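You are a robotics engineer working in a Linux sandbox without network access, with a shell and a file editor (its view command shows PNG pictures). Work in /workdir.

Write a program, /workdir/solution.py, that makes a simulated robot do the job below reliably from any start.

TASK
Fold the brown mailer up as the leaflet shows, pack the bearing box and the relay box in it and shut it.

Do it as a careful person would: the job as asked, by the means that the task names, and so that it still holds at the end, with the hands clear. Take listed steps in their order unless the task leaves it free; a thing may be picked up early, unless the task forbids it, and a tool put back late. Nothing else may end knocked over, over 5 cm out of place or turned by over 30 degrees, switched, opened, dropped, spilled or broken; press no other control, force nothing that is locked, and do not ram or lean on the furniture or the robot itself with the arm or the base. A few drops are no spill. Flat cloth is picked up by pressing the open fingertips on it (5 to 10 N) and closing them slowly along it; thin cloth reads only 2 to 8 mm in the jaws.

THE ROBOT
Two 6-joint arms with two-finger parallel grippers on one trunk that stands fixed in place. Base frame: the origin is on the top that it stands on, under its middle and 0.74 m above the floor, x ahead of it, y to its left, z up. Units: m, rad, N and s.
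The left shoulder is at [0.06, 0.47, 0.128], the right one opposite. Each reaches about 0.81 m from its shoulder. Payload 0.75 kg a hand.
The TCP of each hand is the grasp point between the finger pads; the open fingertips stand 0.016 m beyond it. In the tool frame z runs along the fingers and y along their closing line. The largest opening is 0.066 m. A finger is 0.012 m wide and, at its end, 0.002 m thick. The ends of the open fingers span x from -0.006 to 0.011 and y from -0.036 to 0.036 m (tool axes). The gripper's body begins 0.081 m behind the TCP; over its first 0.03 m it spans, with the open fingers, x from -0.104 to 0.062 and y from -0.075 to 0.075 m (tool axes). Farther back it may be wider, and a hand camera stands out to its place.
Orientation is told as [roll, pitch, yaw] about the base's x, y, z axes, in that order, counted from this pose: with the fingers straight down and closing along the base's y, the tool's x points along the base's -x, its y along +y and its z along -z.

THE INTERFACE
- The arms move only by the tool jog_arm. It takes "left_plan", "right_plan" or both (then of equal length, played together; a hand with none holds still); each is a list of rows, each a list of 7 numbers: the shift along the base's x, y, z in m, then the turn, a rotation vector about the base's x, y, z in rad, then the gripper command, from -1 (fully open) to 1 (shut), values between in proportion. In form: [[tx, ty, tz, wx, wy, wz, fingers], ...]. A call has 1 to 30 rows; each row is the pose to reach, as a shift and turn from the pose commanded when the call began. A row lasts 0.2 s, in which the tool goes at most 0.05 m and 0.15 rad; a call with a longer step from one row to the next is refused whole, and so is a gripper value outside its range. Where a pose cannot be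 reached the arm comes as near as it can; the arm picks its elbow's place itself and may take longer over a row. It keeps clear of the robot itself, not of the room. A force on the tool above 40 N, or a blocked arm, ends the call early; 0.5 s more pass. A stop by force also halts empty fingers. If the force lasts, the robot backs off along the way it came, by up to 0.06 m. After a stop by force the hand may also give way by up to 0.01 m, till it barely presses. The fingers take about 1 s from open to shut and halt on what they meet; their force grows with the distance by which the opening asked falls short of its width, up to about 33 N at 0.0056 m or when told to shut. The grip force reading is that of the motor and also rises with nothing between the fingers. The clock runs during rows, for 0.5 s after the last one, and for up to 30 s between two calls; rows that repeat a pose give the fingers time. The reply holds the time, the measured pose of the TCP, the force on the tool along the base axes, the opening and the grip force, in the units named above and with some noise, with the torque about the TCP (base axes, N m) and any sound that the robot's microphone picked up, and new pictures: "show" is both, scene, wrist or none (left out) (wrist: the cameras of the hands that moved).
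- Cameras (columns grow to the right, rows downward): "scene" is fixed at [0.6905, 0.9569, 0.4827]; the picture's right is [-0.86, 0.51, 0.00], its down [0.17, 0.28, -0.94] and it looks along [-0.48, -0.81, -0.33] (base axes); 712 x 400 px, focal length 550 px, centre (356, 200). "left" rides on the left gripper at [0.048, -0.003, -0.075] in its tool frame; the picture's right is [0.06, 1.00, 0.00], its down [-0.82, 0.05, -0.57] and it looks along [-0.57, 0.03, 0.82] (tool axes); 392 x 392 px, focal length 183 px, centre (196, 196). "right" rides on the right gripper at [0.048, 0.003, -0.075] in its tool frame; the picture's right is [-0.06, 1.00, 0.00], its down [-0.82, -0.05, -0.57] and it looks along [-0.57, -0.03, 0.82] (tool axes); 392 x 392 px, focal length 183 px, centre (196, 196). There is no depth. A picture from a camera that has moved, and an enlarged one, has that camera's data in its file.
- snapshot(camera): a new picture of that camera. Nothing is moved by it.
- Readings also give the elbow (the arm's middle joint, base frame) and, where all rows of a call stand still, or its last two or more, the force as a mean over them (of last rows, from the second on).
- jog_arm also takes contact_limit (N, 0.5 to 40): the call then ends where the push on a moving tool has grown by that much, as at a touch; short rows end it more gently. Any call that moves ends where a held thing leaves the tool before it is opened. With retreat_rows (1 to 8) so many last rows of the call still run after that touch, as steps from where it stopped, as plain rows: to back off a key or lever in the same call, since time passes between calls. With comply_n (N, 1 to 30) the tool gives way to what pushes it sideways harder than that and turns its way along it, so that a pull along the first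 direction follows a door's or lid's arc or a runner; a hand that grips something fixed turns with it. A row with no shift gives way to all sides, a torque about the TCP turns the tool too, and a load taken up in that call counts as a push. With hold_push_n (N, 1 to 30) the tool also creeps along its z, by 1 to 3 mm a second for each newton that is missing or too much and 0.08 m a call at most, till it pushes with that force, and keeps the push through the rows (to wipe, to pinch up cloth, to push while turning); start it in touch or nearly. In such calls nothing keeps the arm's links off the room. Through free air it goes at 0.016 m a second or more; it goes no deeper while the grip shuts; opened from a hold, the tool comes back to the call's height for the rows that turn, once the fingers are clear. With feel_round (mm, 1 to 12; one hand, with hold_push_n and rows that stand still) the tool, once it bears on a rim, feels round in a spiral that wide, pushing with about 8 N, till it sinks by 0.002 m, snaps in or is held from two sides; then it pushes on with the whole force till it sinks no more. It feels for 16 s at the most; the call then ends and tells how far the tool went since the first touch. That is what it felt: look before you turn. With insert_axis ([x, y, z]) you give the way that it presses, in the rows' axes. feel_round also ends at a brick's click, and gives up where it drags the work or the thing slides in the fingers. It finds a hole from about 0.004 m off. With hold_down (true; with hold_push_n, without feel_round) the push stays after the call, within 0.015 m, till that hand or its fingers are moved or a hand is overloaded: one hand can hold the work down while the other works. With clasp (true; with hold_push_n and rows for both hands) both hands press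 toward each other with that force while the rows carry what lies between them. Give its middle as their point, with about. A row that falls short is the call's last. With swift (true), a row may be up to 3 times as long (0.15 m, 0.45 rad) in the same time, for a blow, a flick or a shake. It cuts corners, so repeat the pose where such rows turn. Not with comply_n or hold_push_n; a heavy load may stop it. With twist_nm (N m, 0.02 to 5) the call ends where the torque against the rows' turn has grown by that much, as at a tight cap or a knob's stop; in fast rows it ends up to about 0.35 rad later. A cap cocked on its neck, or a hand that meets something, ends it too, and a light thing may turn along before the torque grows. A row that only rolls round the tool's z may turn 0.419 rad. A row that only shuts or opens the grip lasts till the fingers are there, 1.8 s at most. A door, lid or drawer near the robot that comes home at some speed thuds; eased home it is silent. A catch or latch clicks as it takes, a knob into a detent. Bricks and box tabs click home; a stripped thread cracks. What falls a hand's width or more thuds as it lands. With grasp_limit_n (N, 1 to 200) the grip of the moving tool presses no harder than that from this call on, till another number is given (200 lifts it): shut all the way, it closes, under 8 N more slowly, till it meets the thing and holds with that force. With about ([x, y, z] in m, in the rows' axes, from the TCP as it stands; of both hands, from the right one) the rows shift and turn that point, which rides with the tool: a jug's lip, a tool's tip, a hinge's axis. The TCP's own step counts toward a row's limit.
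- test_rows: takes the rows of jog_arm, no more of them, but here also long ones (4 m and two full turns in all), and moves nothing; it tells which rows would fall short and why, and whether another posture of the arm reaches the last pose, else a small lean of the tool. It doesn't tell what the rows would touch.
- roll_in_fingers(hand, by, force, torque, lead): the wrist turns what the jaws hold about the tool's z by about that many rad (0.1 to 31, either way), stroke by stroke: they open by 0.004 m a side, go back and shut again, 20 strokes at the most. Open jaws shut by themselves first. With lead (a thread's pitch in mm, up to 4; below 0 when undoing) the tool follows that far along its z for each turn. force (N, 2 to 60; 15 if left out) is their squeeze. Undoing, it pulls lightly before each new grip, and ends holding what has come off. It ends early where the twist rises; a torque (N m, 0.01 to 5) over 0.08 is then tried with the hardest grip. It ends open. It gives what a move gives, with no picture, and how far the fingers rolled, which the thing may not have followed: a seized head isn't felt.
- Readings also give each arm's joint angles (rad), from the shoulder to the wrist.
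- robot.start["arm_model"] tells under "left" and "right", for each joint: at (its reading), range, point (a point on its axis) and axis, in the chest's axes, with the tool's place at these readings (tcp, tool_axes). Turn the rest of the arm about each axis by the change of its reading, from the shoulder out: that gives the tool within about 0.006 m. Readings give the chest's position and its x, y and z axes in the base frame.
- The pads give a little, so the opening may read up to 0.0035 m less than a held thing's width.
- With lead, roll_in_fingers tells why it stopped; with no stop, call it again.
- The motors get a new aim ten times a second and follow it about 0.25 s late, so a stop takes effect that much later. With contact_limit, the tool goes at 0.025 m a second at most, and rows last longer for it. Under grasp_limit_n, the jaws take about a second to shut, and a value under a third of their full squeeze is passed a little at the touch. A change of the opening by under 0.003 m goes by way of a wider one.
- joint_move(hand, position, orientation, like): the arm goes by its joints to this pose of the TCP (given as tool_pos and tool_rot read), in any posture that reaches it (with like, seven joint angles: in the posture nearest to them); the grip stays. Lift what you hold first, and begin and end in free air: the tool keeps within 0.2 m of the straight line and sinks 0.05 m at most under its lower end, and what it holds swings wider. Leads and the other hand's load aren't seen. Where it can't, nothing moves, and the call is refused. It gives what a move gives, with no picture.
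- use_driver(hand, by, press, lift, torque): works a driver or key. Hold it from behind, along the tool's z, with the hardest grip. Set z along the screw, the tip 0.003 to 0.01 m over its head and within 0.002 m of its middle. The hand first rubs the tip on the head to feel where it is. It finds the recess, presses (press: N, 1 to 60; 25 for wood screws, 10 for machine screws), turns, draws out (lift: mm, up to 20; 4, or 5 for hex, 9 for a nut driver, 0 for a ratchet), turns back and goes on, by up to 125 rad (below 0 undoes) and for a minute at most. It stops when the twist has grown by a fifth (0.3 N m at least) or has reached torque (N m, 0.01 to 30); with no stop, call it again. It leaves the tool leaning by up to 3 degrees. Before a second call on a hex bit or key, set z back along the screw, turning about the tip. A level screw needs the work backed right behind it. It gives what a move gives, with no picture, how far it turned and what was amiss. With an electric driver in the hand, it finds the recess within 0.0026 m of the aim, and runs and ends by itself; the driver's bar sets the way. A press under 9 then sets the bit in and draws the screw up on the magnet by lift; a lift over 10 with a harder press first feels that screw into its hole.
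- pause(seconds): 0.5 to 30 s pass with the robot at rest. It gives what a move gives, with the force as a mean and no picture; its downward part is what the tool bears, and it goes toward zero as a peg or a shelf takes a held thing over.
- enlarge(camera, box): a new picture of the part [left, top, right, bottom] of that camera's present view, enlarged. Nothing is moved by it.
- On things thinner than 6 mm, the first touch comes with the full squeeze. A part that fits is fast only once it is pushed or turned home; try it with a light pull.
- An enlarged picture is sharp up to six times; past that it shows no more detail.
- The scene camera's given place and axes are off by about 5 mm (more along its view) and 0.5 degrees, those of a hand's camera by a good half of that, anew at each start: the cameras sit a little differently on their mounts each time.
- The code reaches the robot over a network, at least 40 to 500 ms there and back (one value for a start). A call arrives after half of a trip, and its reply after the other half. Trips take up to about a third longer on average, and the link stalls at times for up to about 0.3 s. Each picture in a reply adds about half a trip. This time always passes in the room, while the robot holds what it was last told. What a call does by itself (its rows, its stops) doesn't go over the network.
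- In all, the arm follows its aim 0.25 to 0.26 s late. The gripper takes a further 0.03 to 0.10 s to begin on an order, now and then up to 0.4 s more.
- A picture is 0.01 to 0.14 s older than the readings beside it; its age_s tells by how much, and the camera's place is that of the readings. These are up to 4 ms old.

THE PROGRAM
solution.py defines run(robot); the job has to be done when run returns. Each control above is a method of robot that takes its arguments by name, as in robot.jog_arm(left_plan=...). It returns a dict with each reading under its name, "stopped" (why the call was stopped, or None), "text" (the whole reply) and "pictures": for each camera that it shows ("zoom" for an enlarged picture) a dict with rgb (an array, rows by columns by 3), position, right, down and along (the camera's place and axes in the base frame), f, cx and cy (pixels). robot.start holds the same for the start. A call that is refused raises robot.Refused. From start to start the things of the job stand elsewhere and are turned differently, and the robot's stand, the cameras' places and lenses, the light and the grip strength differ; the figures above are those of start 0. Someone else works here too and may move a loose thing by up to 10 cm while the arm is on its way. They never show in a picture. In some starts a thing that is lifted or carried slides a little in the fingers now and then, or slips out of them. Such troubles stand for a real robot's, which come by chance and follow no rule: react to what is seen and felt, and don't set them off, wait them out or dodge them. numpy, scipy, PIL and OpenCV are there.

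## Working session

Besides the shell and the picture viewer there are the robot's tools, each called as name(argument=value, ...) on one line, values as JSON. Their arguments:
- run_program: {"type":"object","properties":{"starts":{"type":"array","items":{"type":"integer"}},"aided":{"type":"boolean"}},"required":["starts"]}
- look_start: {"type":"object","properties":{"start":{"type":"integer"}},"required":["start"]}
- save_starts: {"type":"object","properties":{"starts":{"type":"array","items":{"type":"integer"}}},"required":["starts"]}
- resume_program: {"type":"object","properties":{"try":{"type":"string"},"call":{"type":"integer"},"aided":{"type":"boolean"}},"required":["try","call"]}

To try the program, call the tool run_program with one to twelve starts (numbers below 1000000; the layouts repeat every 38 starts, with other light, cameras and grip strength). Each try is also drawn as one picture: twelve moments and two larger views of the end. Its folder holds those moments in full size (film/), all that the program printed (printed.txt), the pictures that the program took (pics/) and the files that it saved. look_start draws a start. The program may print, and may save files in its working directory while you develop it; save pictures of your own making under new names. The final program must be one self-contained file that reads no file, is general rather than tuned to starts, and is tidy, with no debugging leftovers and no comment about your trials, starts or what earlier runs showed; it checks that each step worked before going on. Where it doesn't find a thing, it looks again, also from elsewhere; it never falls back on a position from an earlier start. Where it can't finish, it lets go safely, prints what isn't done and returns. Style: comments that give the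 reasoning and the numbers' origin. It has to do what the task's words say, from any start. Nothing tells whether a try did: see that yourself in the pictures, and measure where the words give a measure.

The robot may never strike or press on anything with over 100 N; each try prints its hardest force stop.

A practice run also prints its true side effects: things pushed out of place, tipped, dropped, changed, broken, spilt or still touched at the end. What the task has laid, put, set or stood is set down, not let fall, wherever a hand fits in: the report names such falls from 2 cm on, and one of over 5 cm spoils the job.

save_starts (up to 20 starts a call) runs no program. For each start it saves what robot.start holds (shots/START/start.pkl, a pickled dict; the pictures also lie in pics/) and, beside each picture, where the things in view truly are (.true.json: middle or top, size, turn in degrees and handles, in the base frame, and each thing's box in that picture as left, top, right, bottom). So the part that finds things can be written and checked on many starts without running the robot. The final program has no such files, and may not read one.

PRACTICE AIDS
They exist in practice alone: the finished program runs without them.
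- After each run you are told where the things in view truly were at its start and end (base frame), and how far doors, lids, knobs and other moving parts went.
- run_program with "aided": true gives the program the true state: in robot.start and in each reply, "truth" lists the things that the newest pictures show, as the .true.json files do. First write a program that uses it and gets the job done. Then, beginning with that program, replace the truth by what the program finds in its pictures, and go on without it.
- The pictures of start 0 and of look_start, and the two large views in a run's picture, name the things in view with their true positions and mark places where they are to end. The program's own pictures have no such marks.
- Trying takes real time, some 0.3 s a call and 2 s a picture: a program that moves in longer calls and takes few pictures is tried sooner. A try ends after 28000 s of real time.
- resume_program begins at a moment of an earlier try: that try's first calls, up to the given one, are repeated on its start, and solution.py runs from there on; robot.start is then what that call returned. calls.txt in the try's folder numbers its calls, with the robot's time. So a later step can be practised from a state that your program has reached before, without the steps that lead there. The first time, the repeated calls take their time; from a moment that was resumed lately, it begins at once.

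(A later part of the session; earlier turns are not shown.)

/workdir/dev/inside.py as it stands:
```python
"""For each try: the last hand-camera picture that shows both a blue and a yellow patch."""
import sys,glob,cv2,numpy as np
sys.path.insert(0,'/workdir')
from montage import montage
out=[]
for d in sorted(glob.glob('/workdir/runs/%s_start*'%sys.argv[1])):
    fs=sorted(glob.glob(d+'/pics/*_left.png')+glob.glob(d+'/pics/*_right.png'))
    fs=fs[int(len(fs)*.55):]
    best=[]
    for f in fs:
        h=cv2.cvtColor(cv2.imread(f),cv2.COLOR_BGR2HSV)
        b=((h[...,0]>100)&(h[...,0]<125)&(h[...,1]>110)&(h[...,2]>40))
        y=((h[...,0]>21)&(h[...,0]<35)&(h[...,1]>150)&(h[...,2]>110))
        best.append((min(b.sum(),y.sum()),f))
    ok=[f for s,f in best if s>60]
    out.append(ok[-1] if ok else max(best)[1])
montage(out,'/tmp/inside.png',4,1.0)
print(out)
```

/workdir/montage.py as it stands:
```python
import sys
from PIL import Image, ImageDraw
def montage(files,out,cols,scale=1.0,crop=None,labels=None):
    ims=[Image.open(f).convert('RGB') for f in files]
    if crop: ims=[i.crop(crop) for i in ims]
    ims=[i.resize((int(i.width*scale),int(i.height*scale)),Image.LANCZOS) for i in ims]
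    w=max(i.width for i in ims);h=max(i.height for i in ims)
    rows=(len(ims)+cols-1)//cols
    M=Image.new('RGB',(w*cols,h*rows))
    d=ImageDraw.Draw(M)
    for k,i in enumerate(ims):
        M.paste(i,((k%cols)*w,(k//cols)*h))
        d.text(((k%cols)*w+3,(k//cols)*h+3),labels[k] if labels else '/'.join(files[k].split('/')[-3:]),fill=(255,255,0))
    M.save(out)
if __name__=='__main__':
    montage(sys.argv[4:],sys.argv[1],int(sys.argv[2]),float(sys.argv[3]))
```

View /tmp/inside.png

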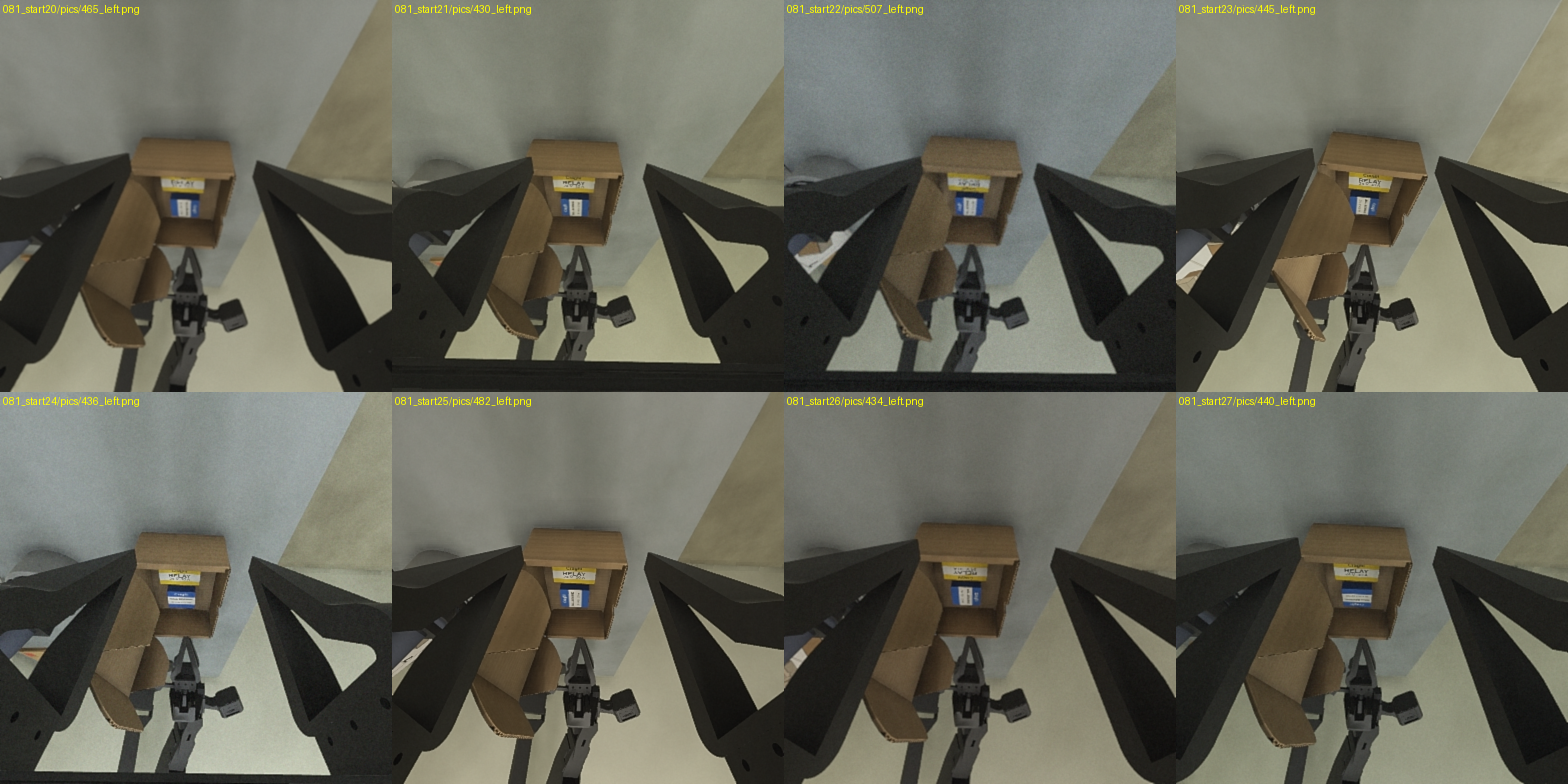

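run_program(starts=[28,29,30,31,32,33,34,35,36,37])

```text
start 28: the program ran to its end; ended at 823 s after 425 calls; force stops 0; side effects: none; picture: runs/082_start28/film.png
truly, at the start (base frame, m): brown mailer middle [0.208, -0.057, 0.002], turned 90.0 degrees; bearing box middle [0.105, -0.291, 0.008], turned -94.0 degrees; brown mailer inside top [0.204, -0.057, 0.003], turned 90.0 degrees; relay box middle [0.106, 0.181, 0.009], turned 82.0 degrees; brown mailer right front ear middle [0.291, 0.056, 0.002], turned to -0.0 degrees (shut 90.0, open 0.0); brown mailer front wall middle [0.291, -0.058, 0.002], turned to 0.0 degrees (shut 90.0, open 0.0); brown mailer right outer wall middle [0.209, 0.066, 0.002], turned to -0.0 degrees (shut 90.0, open 0.0); brown mailer right wall top middle [0.209, 0.098, 0.002], turned to 0.0 degrees (shut 90.0, open 0.0); brown mailer right inner wall middle [0.209, 0.131, 0.002], turned to 0.0 degrees (shut 90.0, open 0.0); brown mailer right back ear middle [0.126, 0.057, 0.002], turned to 0.0 degrees (shut 90.0, open 0.0); brown mailer back wall middle [0.124, -0.057, 0.002], turned to -0.0 degrees (shut 90.0, open 0.0); brown mailer left front ear middle [0.289, -0.172, 0.002], turned to -0.0 degrees (shut 90.0, open 0.0); brown mailer left outer wall middle [0.207, -0.18, 0.002], turned to -0.0 degrees (shut 90.0, open 0.0); brown mailer left wall top middle [0.207, -0.213, 0.002], turned to 0.0 degrees (shut 90.0, open 0.0); brown mailer left back ear middle [0.125, -0.171, 0.002], turned to 0.0 degrees (shut 90.0, open 0.0); brown mailer right lid wing middle [0.043, 0.047, 0.002], turned to 0.0 degrees (shut 90.0, open 0.0)
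truly, at the end (base frame, m): brown mailer middle [0.208, -0.005, 0.002], turned 87.0 degrees; brown mailer left wall top middle [0.203, -0.095, 0.061], turned to 89.0 degrees (shut 90.0, open 0.0); brown mailer right wall top middle [0.213, 0.085, 0.06], turned to 91.3 degrees (shut 90.0, open 0.0); brown mailer left outer wall middle [0.203, -0.099, 0.031], turned to 89.5 degrees (shut 90.0, open 0.0); brown mailer right outer wall middle [0.213, 0.088, 0.031], turned to 89.5 degrees (shut 90.0, open 0.0); brown mailer left lid wing middle [0.201, -0.085, 0.037], turned to 94.6 degrees (shut 90.0, open 0.0); brown mailer left inner wall middle [0.203, -0.092, 0.032], turned to 90.3 degrees (shut 90.0, open 0.0); brown mailer right lid wing middle [0.21, 0.075, 0.037], turned to 94.6 degrees (shut 90.0, open 0.0); brown mailer right inner wall middle [0.213, 0.081, 0.031], turned to 88.0 degrees (shut 90.0, open 0.0); brown mailer lid middle [0.206, -0.005, 0.059], turned to 92.8 degrees (shut 90.0, open 0.0); brown mailer tuck flap middle [0.258, -0.008, 0.031], turned to 86.6 degrees (shut 90.0, open 0.0); brown mailer front wall middle [0.261, -0.008, 0.031], turned to 91.3 degrees (shut 90.0, open 0.0); brown mailer back wall middle [0.154, -0.002, 0.031], turned to 89.3 degrees (shut 90.0, open 0.0); leaflet middle [-0.202, 0.088, 0.133], turned 83.0 degrees
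truly, parts that move: brown mailer right front ear turns from 90 (shut) to 0 (open) degrees: -0 at the start, -35.8 to 156 on the way, 89.5 at the end; brown mailer front wall turns from 90 (shut) to 0 (open) degrees: 0 at the start, 0 to 150.3 on the way, 91.3 at the end; brown mailer right outer wall turns from 90 (shut) to 0 (open) degrees: -0 at the start, -0.2 to 90.5 on the way, 89.5 at the end; brown mailer right wall top turns from 90 (shut) to 0 (open) degrees: 0 at the start, 0 to 98.1 on the way, 91.3 at the end; brown mailer right inner wall turns from 90 (shut) to 0 (open) degrees: 0 at the start, 0 to 110.6 on the way, 88 at the end; brown mailer right back ear turns from 90 (shut) to 0 (open) degrees: 0 at the start, 0 to 172 on the way, 89.5 at the end; brown mailer back wall turns from 90 (shut) to 0 (open) degrees: -0 at the start, -0 to 92.6 on the way, 89.3 at the end; brown mailer left front ear turns from 90 (shut) to 0 (open) degrees: -0 at the start, -35.8 to 157.7 on the way, 89.5 at the end
The mailer is folded, packed and shut.

start 29: the program ran to its end; ended at 872 s after 434 calls; force stops 0; side effects: none; picture: runs/082_start29/film.png
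truly, at the start (base frame, m): brown mailer middle [0.229, 0.006, 0.002], turned 55.0 degrees; bearing box middle [0.188, -0.287, 0.008], turned -149.0 degrees; brown mailer inside top [0.226, 0.008, 0.003], turned 55.0 degrees; relay box middle [-0.006, 0.271, 0.009], turned -166.0 degrees; brown mailer right wall top middle [0.318, 0.134, 0.002], turned to 0.0 degrees (shut 90.0, open 0.0); brown mailer right inner wall middle [0.336, 0.161, 0.002], turned to 0.0 degrees (shut 90.0, open 0.0); brown mailer right outer wall middle [0.299, 0.107, 0.002], turned to -0.0 degrees (shut 90.0, open 0.0); brown mailer right back ear middle [0.226, 0.146, 0.002], turned to 0.0 degrees (shut 90.0, open 0.0); brown mailer right front ear middle [0.362, 0.053, 0.002], turned to -0.0 degrees (shut 90.0, open 0.0); brown mailer left front ear middle [0.232, -0.134, 0.002], turned to -0.0 degrees (shut 90.0, open 0.0); brown mailer front wall middle [0.298, -0.041, 0.002], turned to 0.0 degrees (shut 90.0, open 0.0); brown mailer right lid wing middle [0.152, 0.186, 0.002], turned to 0.0 degrees (shut 90.0, open 0.0); brown mailer back wall middle [0.161, 0.054, 0.002], turned to -0.0 degrees (shut 90.0, open 0.0); brown mailer left outer wall middle [0.159, -0.095, 0.002], turned to -0.0 degrees (shut 90.0, open 0.0); brown mailer left wall top middle [0.141, -0.122, 0.002], turned to 0.0 degrees (shut 90.0, open 0.0); brown mailer left inner wall middle [0.122, -0.149, 0.002], turned to 0.0 degrees (shut 90.0, open 0.0)
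truly, at the end (base frame, m): brown mailer middle [0.213, -0.008, 0.002], turned 86.0 degrees; brown mailer left wall top middle [0.206, -0.098, 0.06], turned to 93.9 degrees (shut 90.0, open 0.0); brown mailer right wall top middle [0.219, 0.082, 0.061], turned to 87.6 degrees (shut 90.0, open 0.0); brown mailer left outer wall middle [0.206, -0.102, 0.031], turned to 89.5 degrees (shut 90.0, open 0.0); brown mailer left lid wing middle [0.204, -0.088, 0.037], turned to 94.6 degrees (shut 90.0, open 0.0); brown mailer left inner wall middle [0.206, -0.094, 0.031], turned to 85.4 degrees (shut 90.0, open 0.0); brown mailer right outer wall middle [0.219, 0.085, 0.031], turned to 89.5 degrees (shut 90.0, open 0.0); brown mailer right lid wing middle [0.216, 0.072, 0.037], turned to 95.0 degrees (shut 90.0, open 0.0); brown mailer right inner wall middle [0.219, 0.078, 0.032], turned to 91.7 degrees (shut 90.0, open 0.0); brown mailer lid middle [0.21, -0.008, 0.059], turned to 92.9 degrees (shut 90.0, open 0.0); brown mailer tuck flap middle [0.263, -0.012, 0.031], turned to 86.6 degrees (shut 90.0, open 0.0); brown mailer front wall middle [0.266, -0.012, 0.031], turned to 91.2 degrees (shut 90.0, open 0.0); brown mailer back wall middle [0.158, -0.004, 0.031], turned to 89.3 degrees (shut 90.0, open 0.0); leaflet middle [-0.198, 0.071, 0.133], turned 87.0 degrees
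truly, parts that move: brown mailer right wall top turns from 90 (shut) to 0 (open) degrees: 0 at the start, 0 to 97.9 on the way, 87.6 at the end; brown mailer right inner wall turns from 90 (shut) to 0 (open) degrees: 0 at the start, 0 to 109.4 on the way, 91.7 at the end; brown mailer right outer wall turns from 90 (shut) to 0 (open) degrees: -0 at the start, -0.2 to 90.6 on the way, 89.5 at the end; brown mailer right back ear turns from 90 (shut) to 0 (open) degrees: 0 at the start, 0 to 172 on the way, 89.5 at the end; brown mailer right front ear turns from 90 (shut) to 0 (open) degrees: -0 at the start, -30.3 to 158.2 on the way, 89.5 at the end; brown mailer left front ear turns from 90 (shut) to 0 (open) degrees: -0 at the start, -30.3 to 159.5 on the way, 89.5 at the end; brown mailer front wall turns from 90 (shut) to 0 (open) degrees: 0 at the start, 0 to 149 on the way, 91.2 at the end; brown mailer right lid wing turns from 90 (shut) to 0 (open) degrees: 0 at the start, 0 to 172 on the way, 95 at the end
The mailer is folded, packed and shut.

start 30: the program ran to its end; ended at 992 s after 431 calls; force stops 0; side effects: none; picture: runs/082_start30/film.png
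truly, at the start (base frame, m): brown mailer middle [0.219, -0.001, 0.002], turned 59.0 degrees; bearing box middle [0.164, -0.282, 0.008], turned 140.0 degrees; brown mailer inside top [0.216, 0.001, 0.003], turned 59.0 degrees; relay box middle [0.156, 0.267, 0.009], turned 128.0 degrees; brown mailer left front ear middle [0.232, -0.141, 0.002], turned to -0.0 degrees (shut 90.0, open 0.0); brown mailer right inner wall middle [0.315, 0.161, 0.002], turned to 0.0 degrees (shut 90.0, open 0.0); brown mailer right wall top middle [0.299, 0.133, 0.002], turned to 0.0 degrees (shut 90.0, open 0.0); brown mailer front wall middle [0.291, -0.043, 0.002], turned to 0.0 degrees (shut 90.0, open 0.0); brown mailer right outer wall middle [0.282, 0.105, 0.002], turned to -0.0 degrees (shut 90.0, open 0.0); brown mailer right back ear middle [0.207, 0.139, 0.002], turned to 0.0 degrees (shut 90.0, open 0.0); brown mailer right front ear middle [0.348, 0.055, 0.002], turned to -0.0 degrees (shut 90.0, open 0.0); brown mailer left outer wall middle [0.156, -0.107, 0.002], turned to -0.0 degrees (shut 90.0, open 0.0); brown mailer left wall top middle [0.14, -0.135, 0.002], turned to 0.0 degrees (shut 90.0, open 0.0); brown mailer left inner wall middle [0.123, -0.163, 0.002], turned to 0.0 degrees (shut 90.0, open 0.0); brown mailer right lid wing middle [0.129, 0.173, 0.002], turned to 0.0 degrees (shut 90.0, open 0.0); brown mailer back wall middle [0.147, 0.042, 0.002], turned to -0.0 degrees (shut 90.0, open 0.0)
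truly, at the end (base frame, m): brown mailer left wall top middle [0.206, -0.095, 0.06], turned to 92.6 degrees (shut 90.0, open 0.0); brown mailer right wall top middle [0.217, 0.085, 0.06], turned to 92.6 degrees (shut 90.0, open 0.0); brown mailer left outer wall middle [0.206, -0.098, 0.031], turned to 89.5 degrees (shut 90.0, open 0.0); brown mailer left lid wing middle [0.204, -0.084, 0.037], turned to 95.6 degrees (shut 90.0, open 0.0); brown mailer left inner wall middle [0.206, -0.091, 0.031], turned to 86.7 degrees (shut 90.0, open 0.0); brown mailer right outer wall middle [0.217, 0.089, 0.031], turned to 89.5 degrees (shut 90.0, open 0.0); brown mailer right lid wing middle [0.214, 0.075, 0.037], turned to 95.6 degrees (shut 90.0, open 0.0); brown mailer right inner wall middle [0.217, 0.082, 0.031], turned to 86.7 degrees (shut 90.0, open 0.0); brown mailer lid middle [0.209, -0.005, 0.059], turned to 92.7 degrees (shut 90.0, open 0.0); brown mailer front wall middle [0.265, -0.008, 0.031], turned to 91.2 degrees (shut 90.0, open 0.0); brown mailer back wall middle [0.157, -0.001, 0.031], turned to 89.3 degrees (shut 90.0, open 0.0)
truly, parts that move: brown mailer left front ear turns from 90 (shut) to 0 (open) degrees: -0 at the start, -27.8 to 157.1 on the way, 89.5 at the end; brown mailer right inner wall turns from 90 (shut) to 0 (open) degrees: 0 at the start, 0 to 109.1 on the way, 86.7 at the end; brown mailer right wall top turns from 90 (shut) to 0 (open) degrees: 0 at the start, 0 to 97.2 on the way, 92.6 at the end; brown mailer front wall turns from 90 (shut) to 0 (open) degrees: 0 at the start, 0 to 148.5 on the way, 91.2 at the end; brown mailer right outer wall turns from 90 (shut) to 0 (open) degrees: -0 at the start, -0.2 to 90.5 on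 the way, 89.5 at the end; brown mailer right back ear turns from 90 (shut) to 0 (open) degrees: 0 at the start, 0 to 172 on the way, 89.5 at the end; brown mailer right front ear turns from 90 (shut) to 0 (open) degrees: -0 at the start, -27.8 to 158.1 on the way, 89.5 at the end; brown mailer left outer wall turns from 90 (shut) to 0 (open) degrees: -0 at the start, -0.2 to 90.8 on the way, 89.5 at the end
The mailer is folded, packed and shut.

start 31: the program ran to its end; ended at 817 s after 431 calls; force stops 0; side effects: none; picture: runs/082_start31/film.png
truly, at the start (base frame, m): brown mailer middle [0.239, -0.081, 0.002], turned 93.0 degrees; bearing box middle [0.111, -0.33, 0.008], turned 26.0 degrees; brown mailer inside top [0.235, -0.082, 0.003], turned 93.0 degrees; relay box middle [0.065, 0.139, 0.009], turned -73.0 degrees; brown mailer right front ear middle [0.315, 0.037, 0.002], turned to -0.0 degrees (shut 90.0, open 0.0); brown mailer right outer wall middle [0.233, 0.041, 0.002], turned to -0.0 degrees (shut 90.0, open 0.0); brown mailer right wall top middle [0.231, 0.074, 0.002], turned to 0.0 degrees (shut 90.0, open 0.0); brown mailer front wall middle [0.322, -0.077, 0.002], turned to 0.0 degrees (shut 90.0, open 0.0); brown mailer right inner wall middle [0.229, 0.107, 0.002], turned to 0.0 degrees (shut 90.0, open 0.0); brown mailer right back ear middle [0.151, 0.028, 0.002], turned to 0.0 degrees (shut 90.0, open 0.0); brown mailer back wall middle [0.156, -0.086, 0.002], turned to -0.0 degrees (shut 90.0, open 0.0); brown mailer left front ear middle [0.327, -0.19, 0.002], turned to -0.0 degrees (shut 90.0, open 0.0); brown mailer left outer wall middle [0.246, -0.204, 0.002], turned to -0.0 degrees (shut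 90.0, open 0.0); brown mailer right lid wing middle [0.068, 0.013, 0.002], turned to 0.0 degrees (shut 90.0, open 0.0); brown mailer lid middle [0.074, -0.09, 0.002], turned to -0.0 degrees (shut 90.0, open 0.0); brown mailer left back ear middle [0.163, -0.199, 0.002], turned to 0.0 degrees (shut 90.0, open 0.0)
truly, at the end (base frame, m): brown mailer middle [0.209, -0.003, 0.002], turned 86.0 degrees; brown mailer left wall top middle [0.203, -0.093, 0.06], turned to 92.9 degrees (shut 90.0, open 0.0); brown mailer right wall top middle [0.214, 0.087, 0.06], turned to 93.1 degrees (shut 90.0, open 0.0); brown mailer left outer wall middle [0.203, -0.096, 0.031], turned to 89.5 degrees (shut 90.0, open 0.0); brown mailer left lid wing middle [0.202, -0.083, 0.037], turned to 94.5 degrees (shut 90.0, open 0.0); brown mailer left inner wall middle [0.204, -0.089, 0.031], turned to 86.4 degrees (shut 90.0, open 0.0); brown mailer right outer wall middle [0.215, 0.091, 0.031], turned to 89.5 degrees (shut 90.0, open 0.0); brown mailer right lid wing middle [0.212, 0.078, 0.037], turned to 94.9 degrees (shut 90.0, open 0.0); brown mailer right inner wall middle [0.214, 0.084, 0.031], turned to 86.2 degrees (shut 90.0, open 0.0); brown mailer lid middle [0.207, -0.002, 0.059], turned to 92.5 degrees (shut 90.0, open 0.0); brown mailer tuck flap middle [0.259, -0.006, 0.031], turned to 86.9 degrees (shut 90.0, open 0.0); brown mailer front wall middle [0.262, -0.006, 0.031], turned to 90.9 degrees (shut 90.0, open 0.0); brown mailer back wall middle [0.155, 0.001, 0.031], turned to 89.6 degrees (shut 90.0, open 0.0); leaflet middle [-0.173, 0.017, 0.133], turned 85.0 degrees
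truly, parts that move: brown mailer right front ear turns from 90 (shut) to 0 (open) degrees: -0 at the start, -32.1 to 157.5 on the way, 89.5 at the end; brown mailer right outer wall turns from 90 (shut) to 0 (open) degrees: -0 at the start, -0.2 to 90.5 on the way, 89.5 at the end; brown mailer right wall top turns from 90 (shut) to 0 (open) degrees: 0 at the start, 0 to 98.2 on the way, 93.1 at the end; brown mailer front wall turns from 90 (shut) to 0 (open) degrees: 0 at the start, 0 to 149.4 on the way, 90.9 at the end; brown mailer right inner wall turns from 90 (shut) to 0 (open) degrees: 0 at the start, 0 to 101.2 on the way, 86.2 at the end; brown mailer right back ear turns from 90 (shut) to 0 (open) degrees: 0 at the start, 0 to 172 on the way, 89.5 at the end; brown mailer back wall turns from 90 (shut) to 0 (open) degrees: -0 at the start, -0.1 to 92.6 on the way, 89.6 at the end; brown mailer left front ear turns from 90 (shut) to 0 (open) degrees: -0 at the start, -32.1 to 158.1 on the way, 89.5 at the end
The mailer is folded, packed and shut.

start 32: the program ran to its end; ended at 831 s after 427 calls; force stops 0; side effects: none; picture: runs/082_start32/film.png
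truly, at the start (base frame, m): brown mailer middle [0.187, -0.053, 0.002], turned 108.0 degrees; bearing box middle [0.035, -0.293, 0.008], turned -96.0 degrees; brown mailer inside top [0.183, -0.054, 0.003], turned 108.0 degrees; relay box middle [0.099, 0.274, 0.009], turned -31.0 degrees; brown mailer right front ear middle [0.231, 0.08, 0.002], turned to -0.0 degrees (shut 90.0, open 0.0); brown mailer front wall middle [0.267, -0.028, 0.002], turned to 0.0 degrees (shut 90.0, open 0.0); brown mailer left inner wall middle [0.244, -0.232, 0.002], turned to 0.0 degrees (shut 90.0, open 0.0); brown mailer left wall top middle [0.234, -0.201, 0.002], turned to 0.0 degrees (shut 90.0, open 0.0); brown mailer left front ear middle [0.3, -0.136, 0.002], turned to -0.0 degrees (shut 90.0, open 0.0); brown mailer right outer wall middle [0.15, 0.065, 0.002], turned to -0.0 degrees (shut 90.0, open 0.0); brown mailer left outer wall middle [0.224, -0.17, 0.002], turned to -0.0 degrees (shut 90.0, open 0.0); brown mailer right wall top middle [0.14, 0.096, 0.002], turned to 0.0 degrees (shut 90.0, open 0.0); brown mailer right inner wall middle [0.131, 0.127, 0.002], turned to 0.0 degrees (shut 90.0, open 0.0); brown mailer left back ear middle [0.143, -0.186, 0.002], turned to 0.0 degrees (shut 90.0, open 0.0); brown mailer right back ear middle [0.075, 0.031, 0.002], turned to 0.0 degrees (shut 90.0, open 0.0); brown mailer back wall middle [0.107, -0.078, 0.002], turned to -0.0 degrees (shut 90.0, open 0.0)
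truly, at the end (base frame, m): brown mailer middle [0.211, -0.001, 0.002], turned 85.0 degrees; brown mailer left wall top middle [0.204, -0.091, 0.06], turned to 93.6 degrees (shut 90.0, open 0.0); brown mailer right wall top middle [0.219, 0.089, 0.06], turned to 92.7 degrees (shut 90.0, open 0.0); brown mailer left outer wall middle [0.204, -0.095, 0.031], turned to 89.5 degrees (shut 90.0, open 0.0); brown mailer right outer wall middle [0.219, 0.092, 0.031], turned to 89.5 degrees (shut 90.0, open 0.0); brown mailer left lid wing middle [0.202, -0.081, 0.037], turned to 94.3 degrees (shut 90.0, open 0.0); brown mailer right lid wing middle [0.215, 0.079, 0.037], turned to 94.4 degrees (shut 90.0, open 0.0); brown mailer left inner wall middle [0.204, -0.087, 0.031], turned to 85.7 degrees (shut 90.0, open 0.0); brown mailer right inner wall middle [0.218, 0.085, 0.031], turned to 86.6 degrees (shut 90.0, open 0.0); brown mailer lid middle [0.209, -0.001, 0.059], turned to 92.9 degrees (shut 90.0, open 0.0); brown mailer tuck flap middle [0.262, -0.005, 0.03], turned to 86.5 degrees (shut 90.0, open 0.0); brown mailer front wall middle [0.265, -0.006, 0.031], turned to 91.2 degrees (shut 90.0, open 0.0); brown mailer back wall middle [0.157, 0.003, 0.031], turned to 89.3 degrees (shut 90.0, open 0.0)
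truly, parts that move: brown mailer right front ear turns from 90 (shut) to 0 (open) degrees: -0 at the start, -29.1 to 158.4 on the way, 89.5 at the end; brown mailer front wall turns from 90 (shut) to 0 (open) degrees: 0 at the start, 0 to 148.8 on the way, 91.2 at the end; brown mailer left inner wall turns from 90 (shut) to 0 (open) degrees: 0 at the start, 0 to 110.7 on the way, 85.7 at the end; brown mailer left wall top turns from 90 (shut) to 0 (open) degrees: 0 at the start, 0 to 95.1 on the way, 93.6 at the end; brown mailer left front ear turns from 90 (shut) to 0 (open) degrees: -0 at the start, -29.1 to 159.1 on the way, 89.5 at the end; brown mailer right outer wall turns from 90 (shut) to 0 (open) degrees: -0 at the start, -0.2 to 90.5 on the way, 89.5 at the end; brown mailer left outer wall turns from 90 (shut) to 0 (open) degrees: -0 at the start, -0.2 to 90.7 on the way, 89.5 at the end; brown mailer right wall top turns from 90 (shut) to 0 (open) degrees: 0 at the start, 0 to 98.1 on the way, 92.7 at the end
The mailer is folded, packed and shut.

start 33: the program ran to its end; ended at 395 s after 201 calls; force stops 0; side effects: spares mailer flap is still touched; picture: runs/082_start33/film.png
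truly, at the start (base frame, m): brown mailer middle [0.223, -0.076, 0.002], turned 105.0 degrees; bearing box middle [0.219, -0.383, 0.008], turned -54.0 degrees; brown mailer inside top [0.219, -0.077, 0.003], turned 105.0 degrees; relay box middle [0.092, 0.198, 0.009], turned 95.0 degrees; brown mailer right front ear middle [0.273, 0.055, 0.002], turned to -0.0 degrees (shut 90.0, open 0.0); brown mailer front wall middle [0.303, -0.054, 0.002], turned to 0.0 degrees (shut 90.0, open 0.0); brown mailer right outer wall middle [0.191, 0.043, 0.002], turned to -0.0 degrees (shut 90.0, open 0.0); brown mailer right wall top middle [0.183, 0.075, 0.002], turned to 0.0 degrees (shut 90.0, open 0.0); brown mailer right inner wall middle [0.174, 0.106, 0.002], turned to 0.0 degrees (shut 90.0, open 0.0); brown mailer left front ear middle [0.332, -0.164, 0.002], turned to -0.0 degrees (shut 90.0, open 0.0); brown mailer left inner wall middle [0.272, -0.257, 0.002], turned to 0.0 degrees (shut 90.0, open 0.0); brown mailer right back ear middle [0.114, 0.013, 0.002], turned to 0.0 degrees (shut 90.0, open 0.0); brown mailer back wall middle [0.142, -0.097, 0.002], turned to -0.0 degrees (shut 90.0, open 0.0); brown mailer left wall top middle [0.263, -0.226, 0.002], turned to 0.0 degrees (shut 90.0, open 0.0); brown mailer left outer wall middle [0.255, -0.194, 0.002], turned to -0.0 degrees (shut 90.0, open 0.0); brown mailer left back ear middle [0.173, -0.207, 0.002], turned to 0.0 degrees (shut 90.0, open 0.0)
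truly, at the end (base frame, m): brown mailer middle [0.236, 0.008, 0.002], turned 91.0 degrees; bearing box middle [0.219, -0.383, 0.008], turned -54.0 degrees; brown mailer inside top [0.232, 0.008, 0.003], turned 91.0 degrees; relay box middle [0.092, 0.198, 0.009], turned 95.0 degrees; brown mailer left inner wall middle [0.24, -0.179, 0.01], turned to 16.3 degrees (shut 90.0, open 0.0); brown mailer right inner wall middle [0.231, 0.195, 0.01], turned to 15.5 degrees (shut 90.0, open 0.0); brown mailer right front ear middle [0.265, 0.097, 0.03], turned to 94.4 degrees (shut 90.0, open 0.0); brown mailer right wall top middle [0.232, 0.164, 0.002], turned to 0.8 degrees (shut 90.0, open 0.0); brown mailer left wall top middle [0.24, -0.148, 0.002], turned to -0.5 degrees (shut 90.0, open 0.0); brown mailer right back ear middle [0.163, 0.095, 0.035], turned to 94.3 degrees (shut 90.0, open 0.0); brown mailer left back ear middle [0.168, -0.084, 0.035], turned to 88.9 degrees (shut 90.0, open 0.0); brown mailer left front ear middle [0.269, -0.079, 0.03], turned to 93.7 degrees (shut 90.0, open 0.0); brown mailer right outer wall middle [0.232, 0.131, 0.002], turned to 0.2 degrees (shut 90.0, open 0.0); brown mailer left outer wall middle [0.239, -0.115, 0.002], turned to 0.1 degrees (shut 90.0, open 0.0); brown mailer left lid wing middle [0.086, -0.099, 0.054], turned to 0.6 degrees (shut 90.0, open 0.0); brown mailer right lid wing middle [0.08, 0.108, 0.054], turned to 1.0 degrees (shut 90.0, open 0.0)
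truly, parts that move: brown mailer right front ear turns from 90 (shut) to 0 (open) degrees: -0 at the start, -28.6 to 158.6 on the way, 94.4 at the end; brown mailer front wall turns from 90 (shut) to 0 (open) degrees: 0 at the start, 0 to 148.6 on the way, 88.2 at the end; brown mailer right outer wall turns from 90 (shut) to 0 (open) degrees: -0 at the start, -0.2 to 3 on the way, 0.2 at the end; brown mailer right wall top turns from 90 (shut) to 0 (open) degrees: 0 at the start, 0 to 5.2 on the way, 0.8 at the end; brown mailer right inner wall turns from 90 (shut) to 0 (open) degrees: 0 at the start, 0 to 40.3 on the way, 15.5 at the end; brown mailer left front ear turns from 90 (shut) to 0 (open) degrees: -0 at the start, -28.6 to 158.9 on the way, 93.7 at the end; brown mailer left inner wall turns from 90 (shut) to 0 (open) degrees: 0 at the start, 0 to 41.4 on the way, 16.3 at the end; brown mailer right back ear turns from 90 (shut) to 0 (open) degrees: 0 at the start, 0 to 172 on the way, 94.3 at the end
Stopped: the back wall is not up. Not done: raise the back wall; roll the left side wall; roll the right side wall; set the tray straight; pack the boxes; fold the wings; fold the tuck flap; lower the lid; tuck the flap in; press the mailer shut.

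start 34: the program ran to its end; ended at 951 s after 432 calls; force stops 0; side effects: none; picture: runs/082_start34/film.png
truly, at the start (base frame, m): brown mailer middle [0.165, 0.014, 0.002], turned 58.0 degrees; bearing box middle [0.13, -0.345, 0.008], turned 99.0 degrees; brown mailer inside top [0.162, 0.016, 0.003], turned 58.0 degrees; relay box middle [0.139, 0.297, 0.009], turned 21.0 degrees; brown mailer right inner wall middle [0.266, 0.172, 0.002], turned to 0.0 degrees (shut 90.0, open 0.0); brown mailer right front ear middle [0.296, 0.065, 0.002], turned to -0.0 degrees (shut 90.0, open 0.0); brown mailer right wall top middle [0.249, 0.145, 0.002], turned to 0.0 degrees (shut 90.0, open 0.0); brown mailer front wall middle [0.236, -0.031, 0.002], turned to 0.0 degrees (shut 90.0, open 0.0); brown mailer right outer wall middle [0.231, 0.117, 0.002], turned to -0.0 degrees (shut 90.0, open 0.0); brown mailer left front ear middle [0.174, -0.126, 0.002], turned to -0.0 degrees (shut 90.0, open 0.0); brown mailer right back ear middle [0.157, 0.153, 0.002], turned to 0.0 degrees (shut 90.0, open 0.0); brown mailer left outer wall middle [0.099, -0.09, 0.002], turned to -0.0 degrees (shut 90.0, open 0.0); brown mailer left wall top middle [0.082, -0.118, 0.002], turned to 0.0 degrees (shut 90.0, open 0.0); brown mailer back wall middle [0.095, 0.058, 0.002], turned to -0.0 degrees (shut 90.0, open 0.0); brown mailer left inner wall middle [0.064, -0.145, 0.002], turned to 0.0 degrees (shut 90.0, open 0.0); brown mailer right lid wing middle [0.081, 0.19, 0.002], turned to 0.0 degrees (shut 90.0, open 0.0)
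truly, at the end (base frame, m): brown mailer middle [0.202, -0.008, 0.002], turned 87.0 degrees; brown mailer left wall top middle [0.197, -0.098, 0.061], turned to 88.5 degrees (shut 90.0, open 0.0); brown mailer right wall top middle [0.208, 0.082, 0.061], turned to 90.9 degrees (shut 90.0, open 0.0); brown mailer left outer wall middle [0.197, -0.101, 0.031], turned to 89.5 degrees (shut 90.0, open 0.0); brown mailer left lid wing middle [0.196, -0.088, 0.037], turned to 95.1 degrees (shut 90.0, open 0.0); brown mailer left inner wall middle [0.197, -0.094, 0.032], turned to 90.8 degrees (shut 90.0, open 0.0); brown mailer right outer wall middle [0.208, 0.085, 0.031], turned to 89.5 degrees (shut 90.0, open 0.0); brown mailer right lid wing middle [0.205, 0.072, 0.037], turned to 95.3 degrees (shut 90.0, open 0.0); brown mailer right inner wall middle [0.207, 0.078, 0.031], turned to 88.4 degrees (shut 90.0, open 0.0); brown mailer lid middle [0.201, -0.008, 0.059], turned to 92.5 degrees (shut 90.0, open 0.0); brown mailer tuck flap middle [0.253, -0.011, 0.031], turned to 87.0 degrees (shut 90.0, open 0.0); brown mailer front wall middle [0.256, -0.011, 0.031], turned to 90.9 degrees (shut 90.0, open 0.0); brown mailer back wall middle [0.148, -0.005, 0.031], turned to 89.6 degrees (shut 90.0, open 0.0)
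truly, parts that move: brown mailer right inner wall turns from 90 (shut) to 0 (open) degrees: 0 at the start, 0 to 109.7 on the way, 88.4 at the end; brown mailer right front ear turns from 90 (shut) to 0 (open) degrees: -0 at the start, -29.4 to 157.8 on the way, 89.5 at the end; brown mailer right wall top turns from 90 (shut) to 0 (open) degrees: 0 at the start, 0 to 98 on the way, 90.9 at the end; brown mailer front wall turns from 90 (shut) to 0 (open) degrees: 0 at the start, 0 to 148.8 on the way, 90.9 at the end; brown mailer right outer wall turns from 90 (shut) to 0 (open) degrees: -0 at the start, -0.2 to 90.6 on the way, 89.5 at the end; brown mailer left front ear turns from 90 (shut) to 0 (open) degrees: -0 at the start, -29.4 to 159.3 on the way, 89.5 at the end; brown mailer right back ear turns from 90 (shut) to 0 (open) degrees: 0 at the start, 0 to 172 on the way, 89.5 at the end; brown mailer left outer wall turns from 90 (shut) to 0 (open) degrees: -0 at the start, -0.2 to 90.8 on the way, 89.5 at the end
The mailer is folded, packed and shut.

start 35: the program ran to its end; ended at 906 s after 436 calls; force stops 0; side effects: none; picture: runs/082_start35/film.png
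truly, at the start (base frame, m): brown mailer middle [0.216, 0.035, 0.002], turned 98.0 degrees; bearing box middle [0.061, -0.208, 0.008], turned -88.0 degrees; brown mailer inside top [0.212, 0.035, 0.003], turned 98.0 degrees; relay box middle [0.036, 0.201, 0.009], turned 11.0 degrees; brown mailer left front ear middle [0.314, -0.065, 0.002], turned to -0.0 degrees (shut 90.0, open 0.0); brown mailer left outer wall middle [0.234, -0.087, 0.002], turned to -0.0 degrees (shut 90.0, open 0.0); brown mailer left wall top middle [0.239, -0.119, 0.002], turned to 0.0 degrees (shut 90.0, open 0.0); brown mailer left inner wall middle [0.243, -0.151, 0.002], turned to 0.0 degrees (shut 90.0, open 0.0); brown mailer left back ear middle [0.151, -0.089, 0.002], turned to 0.0 degrees (shut 90.0, open 0.0); brown mailer front wall middle [0.298, 0.047, 0.002], turned to 0.0 degrees (shut 90.0, open 0.0); brown mailer back wall middle [0.133, 0.023, 0.002], turned to -0.0 degrees (shut 90.0, open 0.0); brown mailer right front ear middle [0.28, 0.16, 0.002], turned to -0.0 degrees (shut 90.0, open 0.0); brown mailer right wall top middle [0.193, 0.189, 0.002], turned to 0.0 degrees (shut 90.0, open 0.0); brown mailer right inner wall middle [0.188, 0.221, 0.002], turned to 0.0 degrees (shut 90.0, open 0.0); brown mailer right outer wall middle [0.198, 0.157, 0.002], turned to -0.0 degrees (shut 90.0, open 0.0); brown mailer left lid wing middle [0.067, -0.092, 0.002], turned to 0.0 degrees (shut 90.0, open 0.0)
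truly, at the end (base frame, m): brown mailer left wall top middle [0.216, -0.097, 0.06], turned to 93.6 degrees (shut 90.0, open 0.0); brown mailer right wall top middle [0.215, 0.083, 0.06], turned to 93.2 degrees (shut 90.0, open 0.0); brown mailer left outer wall middle [0.216, -0.101, 0.031], turned to 89.5 degrees (shut 90.0, open 0.0); brown mailer left lid wing middle [0.213, -0.087, 0.037], turned to 95.3 degrees (shut 90.0, open 0.0); brown mailer left inner wall middle [0.216, -0.093, 0.031], turned to 85.7 degrees (shut 90.0, open 0.0); brown mailer right outer wall middle [0.215, 0.086, 0.031], turned to 89.5 degrees (shut 90.0, open 0.0); brown mailer right lid wing middle [0.213, 0.073, 0.037], turned to 95.4 degrees (shut 90.0, open 0.0); brown mailer right inner wall middle [0.215, 0.079, 0.031], turned to 86.1 degrees (shut 90.0, open 0.0); brown mailer lid middle [0.213, -0.007, 0.059], turned to 92.8 degrees (shut 90.0, open 0.0); brown mailer front wall middle [0.269, -0.007, 0.031], turned to 91.2 degrees (shut 90.0, open 0.0); brown mailer back wall middle [0.161, -0.007, 0.031], turned to 89.4 degrees (shut 90.0, open 0.0)
truly, parts that move: brown mailer left front ear turns from 90 (shut) to 0 (open) degrees: -0 at the start, -28.4 to 156.6 on the way, 89.5 at the end; brown mailer left outer wall turns from 90 (shut) to 0 (open) degrees: -0 at the start, -0.2 to 90.6 on the way, 89.5 at the end; brown mailer left wall top turns from 90 (shut) to 0 (open) degrees: 0 at the start, 0 to 95.3 on the way, 93.6 at the end; brown mailer left inner wall turns from 90 (shut) to 0 (open) degrees: 0 at the start, 0 to 109.1 on the way, 85.7 at the end; brown mailer left back ear turns from 90 (shut) to 0 (open) degrees: 0 at the start, 0 to 172 on the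 way, 89.5 at the end; brown mailer front wall turns from 90 (shut) to 0 (open) degrees: 0 at the start, 0 to 148.5 on the way, 91.2 at the end; brown mailer back wall turns from 90 (shut) to 0 (open) degrees: -0 at the start, -0.1 to 92.6 on the way, 89.4 at the end; brown mailer right front ear turns from 90 (shut) to 0 (open) degrees: -0 at the start, -28.4 to 157 on the way, 89.5 at the end
The mailer is folded, packed and shut.

start 36: the program ran to its end; ended at 887 s after 447 calls; force stops 0; side effects: none; picture: runs/082_start36/film.png
truly, at the start (base frame, m): brown mailer middle [0.215, 0.037, 0.002], turned 76.0 degrees; bearing box middle [0.08, -0.195, 0.008], turned -150.0 degrees; brown mailer inside top [0.211, 0.038, 0.003], turned 76.0 degrees; relay box middle [0.119, 0.285, 0.009], turned -154.0 degrees; brown mailer left front ear middle [0.266, -0.093, 0.002], turned to -0.0 degrees (shut 90.0, open 0.0); brown mailer front wall middle [0.295, 0.017, 0.002], turned to 0.0 degrees (shut 90.0, open 0.0); brown mailer right inner wall middle [0.261, 0.22, 0.002], turned to 0.0 degrees (shut 90.0, open 0.0); brown mailer right front ear middle [0.322, 0.128, 0.002], turned to -0.0 degrees (shut 90.0, open 0.0); brown mailer right wall top middle [0.253, 0.189, 0.002], turned to 0.0 degrees (shut 90.0, open 0.0); brown mailer right outer wall middle [0.245, 0.157, 0.002], turned to -0.0 degrees (shut 90.0, open 0.0); brown mailer left outer wall middle [0.185, -0.082, 0.002], turned to -0.0 degrees (shut 90.0, open 0.0); brown mailer left inner wall middle [0.169, -0.145, 0.002], turned to 0.0 degrees (shut 90.0, open 0.0); brown mailer right back ear middle [0.163, 0.168, 0.002], turned to 0.0 degrees (shut 90.0, open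 0.0); brown mailer left back ear middle [0.107, -0.053, 0.002], turned to 0.0 degrees (shut 90.0, open 0.0); brown mailer back wall middle [0.133, 0.058, 0.002], turned to -0.0 degrees (shut 90.0, open 0.0); brown mailer right lid wing middle [0.079, 0.178, 0.002], turned to 0.0 degrees (shut 90.0, open 0.0)
truly, at the end (base frame, m): brown mailer middle [0.212, -0.001, 0.002], turned 88.0 degrees; brown mailer left wall top middle [0.209, -0.091, 0.06], turned to 93.7 degrees (shut 90.0, open 0.0); brown mailer right wall top middle [0.216, 0.089, 0.06], turned to 93.3 degrees (shut 90.0, open 0.0); brown mailer left outer wall middle [0.209, -0.094, 0.031], turned to 89.5 degrees (shut 90.0, open 0.0); brown mailer left lid wing middle [0.207, -0.081, 0.037], turned to 94.8 degrees (shut 90.0, open 0.0); brown mailer right outer wall middle [0.216, 0.093, 0.031], turned to 89.5 degrees (shut 90.0, open 0.0); brown mailer left inner wall middle [0.209, -0.087, 0.031], turned to 85.6 degrees (shut 90.0, open 0.0); brown mailer right lid wing middle [0.213, 0.079, 0.037], turned to 94.7 degrees (shut 90.0, open 0.0); brown mailer right inner wall middle [0.216, 0.085, 0.031], turned to 86.0 degrees (shut 90.0, open 0.0); brown mailer lid middle [0.21, -0.001, 0.058], turned to 92.9 degrees (shut 90.0, open 0.0); brown mailer tuck flap middle [0.263, -0.003, 0.03], turned to 86.5 degrees (shut 90.0, open 0.0); brown mailer front wall middle [0.266, -0.003, 0.031], turned to 91.2 degrees (shut 90.0, open 0.0); brown mailer back wall middle [0.158, 0.001, 0.031], turned to 89.3 degrees (shut 90.0, open 0.0)
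truly, parts that move: brown mailer left front ear turns from 90 (shut) to 0 (open) degrees: -0 at the start, -32.1 to 157.7 on the way, 89.5 at the end; brown mailer front wall turns from 90 (shut) to 0 (open) degrees: 0 at the start, 0 to 149.4 on the way, 91.2 at the end; brown mailer right inner wall turns from 90 (shut) to 0 (open) degrees: 0 at the start, 0 to 110.2 on the way, 86 at the end; brown mailer right front ear turns from 90 (shut) to 0 (open) degrees: -0 at the start, -32.1 to 157.3 on the way, 89.5 at the end; brown mailer right wall top turns from 90 (shut) to 0 (open) degrees: 0 at the start, 0 to 98 on the way, 93.3 at the end; brown mailer right outer wall turns from 90 (shut) to 0 (open) degrees: -0 at the start, -0.2 to 90.6 on the way, 89.5 at the end; brown mailer left outer wall turns from 90 (shut) to 0 (open) degrees: -0 at the start, -0.2 to 90.6 on the way, 89.5 at the end; brown mailer left inner wall turns from 90 (shut) to 0 (open) degrees: 0 at the start, 0 to 109.5 on the way, 85.6 at the end
The mailer is folded, packed and shut.

start 37: the program ran to its end; ended at 844 s after 444 calls; force stops 1, the hardest at 40 N; side effects: none; picture: runs/082_start37/film.png
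truly, at the start (base frame, m): brown mailer middle [0.213, 0.098, 0.002], turned 114.0 degrees; bearing box middle [0.038, -0.14, 0.008], turned -13.0 degrees; brown mailer inside top [0.209, 0.096, 0.003], turned 114.0 degrees; relay box middle [0.266, 0.338, 0.009], turned 162.0 degrees; brown mailer right front ear middle [0.242, 0.235, 0.002], turned to -0.0 degrees (shut 90.0, open 0.0); brown mailer right inner wall middle [0.137, 0.27, 0.002], turned to 0.0 degrees (shut 90.0, open 0.0); brown mailer right wall top middle [0.15, 0.24, 0.002], turned to 0.0 degrees (shut 90.0, open 0.0); brown mailer right outer wall middle [0.163, 0.21, 0.002], turned to -0.0 degrees (shut 90.0, open 0.0); brown mailer front wall middle [0.289, 0.131, 0.002], turned to 0.0 degrees (shut 90.0, open 0.0); brown mailer right back ear middle [0.092, 0.169, 0.002], turned to 0.0 degrees (shut 90.0, open 0.0); brown mailer left front ear middle [0.334, 0.027, 0.002], turned to -0.0 degrees (shut 90.0, open 0.0); brown mailer back wall middle [0.136, 0.064, 0.002], turned to -0.0 degrees (shut 90.0, open 0.0)
truly, at the end (base frame, m): brown mailer right wall top middle [0.228, 0.092, 0.06], turned to 92.3 degrees (shut 90.0, open 0.0); brown mailer left wall top middle [0.219, -0.088, 0.06], turned to 92.9 degrees (shut 90.0, open 0.0); brown mailer right outer wall middle [0.229, 0.095, 0.031], turned to 89.5 degrees (shut 90.0, open 0.0); brown mailer right lid wing middle [0.225, 0.082, 0.037], turned to 94.7 degrees (shut 90.0, open 0.0); brown mailer left outer wall middle [0.219, -0.092, 0.031], turned to 89.5 degrees (shut 90.0, open 0.0); brown mailer right inner wall middle [0.228, 0.088, 0.031], turned to 87.0 degrees (shut 90.0, open 0.0); brown mailer left lid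 wing middle [0.217, -0.078, 0.037], turned to 94.1 degrees (shut 90.0, open 0.0); brown mailer left inner wall middle [0.22, -0.084, 0.031], turned to 86.4 degrees (shut 90.0, open 0.0); brown mailer lid middle [0.222, 0.002, 0.059], turned to 92.8 degrees (shut 90.0, open 0.0); brown mailer back wall middle [0.17, 0.005, 0.031], turned to 89.3 degrees (shut 90.0, open 0.0); brown mailer front wall middle [0.277, -0.001, 0.031], turned to 91.2 degrees (shut 90.0, open 0.0); leaflet middle [-0.184, 0.121, 0.133], turned 89.0 degrees
truly, parts that move: brown mailer right front ear turns from 90 (shut) to 0 (open) degrees: -0 at the start, -26 to 155.1 on the way, 89.5 at the end; brown mailer right inner wall turns from 90 (shut) to 0 (open) degrees: 0 at the start, 0 to 101.3 on the way, 87 at the end; brown mailer right wall top turns from 90 (shut) to 0 (open) degrees: 0 at the start, 0 to 97.8 on the way, 92.3 at the end; brown mailer right outer wall turns from 90 (shut) to 0 (open) degrees: -0 at the start, -0.2 to 90.5 on the way, 89.5 at the end; brown mailer front wall turns from 90 (shut) to 0 (open) degrees: 0 at the start, 0 to 147.4 on the way, 91.2 at the end; brown mailer right back ear turns from 90 (shut) to 0 (open) degrees: 0 at the start, 0 to 172 on the way, 89.5 at the end; brown mailer left front ear turns from 90 (shut) to 0 (open) degrees: -0 at the start, -26 to 159.3 on the way, 89.5 at the end; brown mailer back wall turns from 90 (shut) to 0 (open) degrees: -0 at the start, -0 to 92.6 on the way, 89.3 at the end
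The mailer is folded, packed and shut.
```

```bash
cd /workdir && python3 dev/inside.py 082; tail -60 runs/082_start33/calls.txt | cut -c1-220; ls runs/082_start33/pics | grep png | tail -30; grep -n -i "stop\|force" runs/082_start37/calls.txt | cut -c1-250 | head
```

```text
['/workdir/runs/082_start28/pics/437_left.png', '/workdir/runs/082_start29/pics/446_left.png', '/workdir/runs/082_start30/pics/448_left.png', '/workdir/runs/082_start31/pics/443_left.png', '/workdir/runs/082_start32/pics/440_left.png', '/workdir/runs/082_start33/pics/217_left.png', '/workdir/runs/082_start34/pics/447_left.png', '/workdir/runs/082_start35/pics/450_left.png', '/workdir/runs/082_start36/pics/461_left.png', '/workdir/runs/082_start37/pics/455_left.png']
142 267.8 s jog_arm
143 269.0 s jog_arm
144 270.1 s jog_arm
145 271.7 s jog_arm
146 275.1 s jog_arm
147 276.1 s jog_arm
148 277.5 s jog_arm
149 281.2 s jog_arm
150 281.3 s snapshot
151 281.5 s enlarge
152 284.8 s jog_arm
153 286.2 s jog_arm
154 287.4 s jog_arm
155 288.5 s jog_arm
156 290.1 s jog_arm
157 293.1 s jog_arm
158 294.2 s jog_arm
159 295.6 s jog_arm
160 299.2 s jog_arm
161 299.4 s snapshot
162 299.5 s enlarge
163 303.2 s jog_arm
164 304.3 s jog_arm
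165 310.9 s jog_arm
166 311.8 s jog_arm
167 314.0 s jog_arm
168 317.4 s jog_arm
169 317.5 s snapshot
170 317.6 s enlarge
171 319.4 s jog_arm
172 322.5 s jog_arm
173 328.3 s jog_arm
174 338.9 s pause
175 343.2 s jog_arm
176 346.6 s jog_arm
177 346.7 s snapshot
178 346.9 s enlarge
179 349.3 s jog_arm
180 352.8 s jog_arm
181 353.9 s jog_arm
182 354.1 s snapshot
183 354.2 s snapshot
184 354.4 s enlarge
185 356.6 s jog_arm
186 359.6 s jog_arm
187 362.4 s jog_arm
188 362.6 s snapshot
189 362.8 s enlarge
190 366.9 s jog_arm
191 369.5 s jog_arm
192 376.2 s jog_arm
193 382.7 s jog_arm
194 383.9 s jog_arm
195 384.7 s jog_arm
196 387.2 s jog_arm
197 388.8 s jog_arm
198 388.9 s snapshot
199 389.1 s enlarge
200 391.4 s jog_arm
201 395.4 s jog_arm
105_left.png
106_right.png
107_zoom.png
114_left.png
115_zoom.png
127_left.png
128_zoom.png
139_left.png
140_zoom.png
149_left.png
150_zoom.png
159_left.png
160_zoom.png
169_right.png
170_zoom.png
181_right.png
182_zoom.png
193_right.png
194_zoom.png
202_right.png
203_zoom.png
212_right.png
213_zoom.png
217_left.png
218_right.png
219_zoom.png
223_right.png
224_zoom.png
235_left.png
236_zoom.png
```

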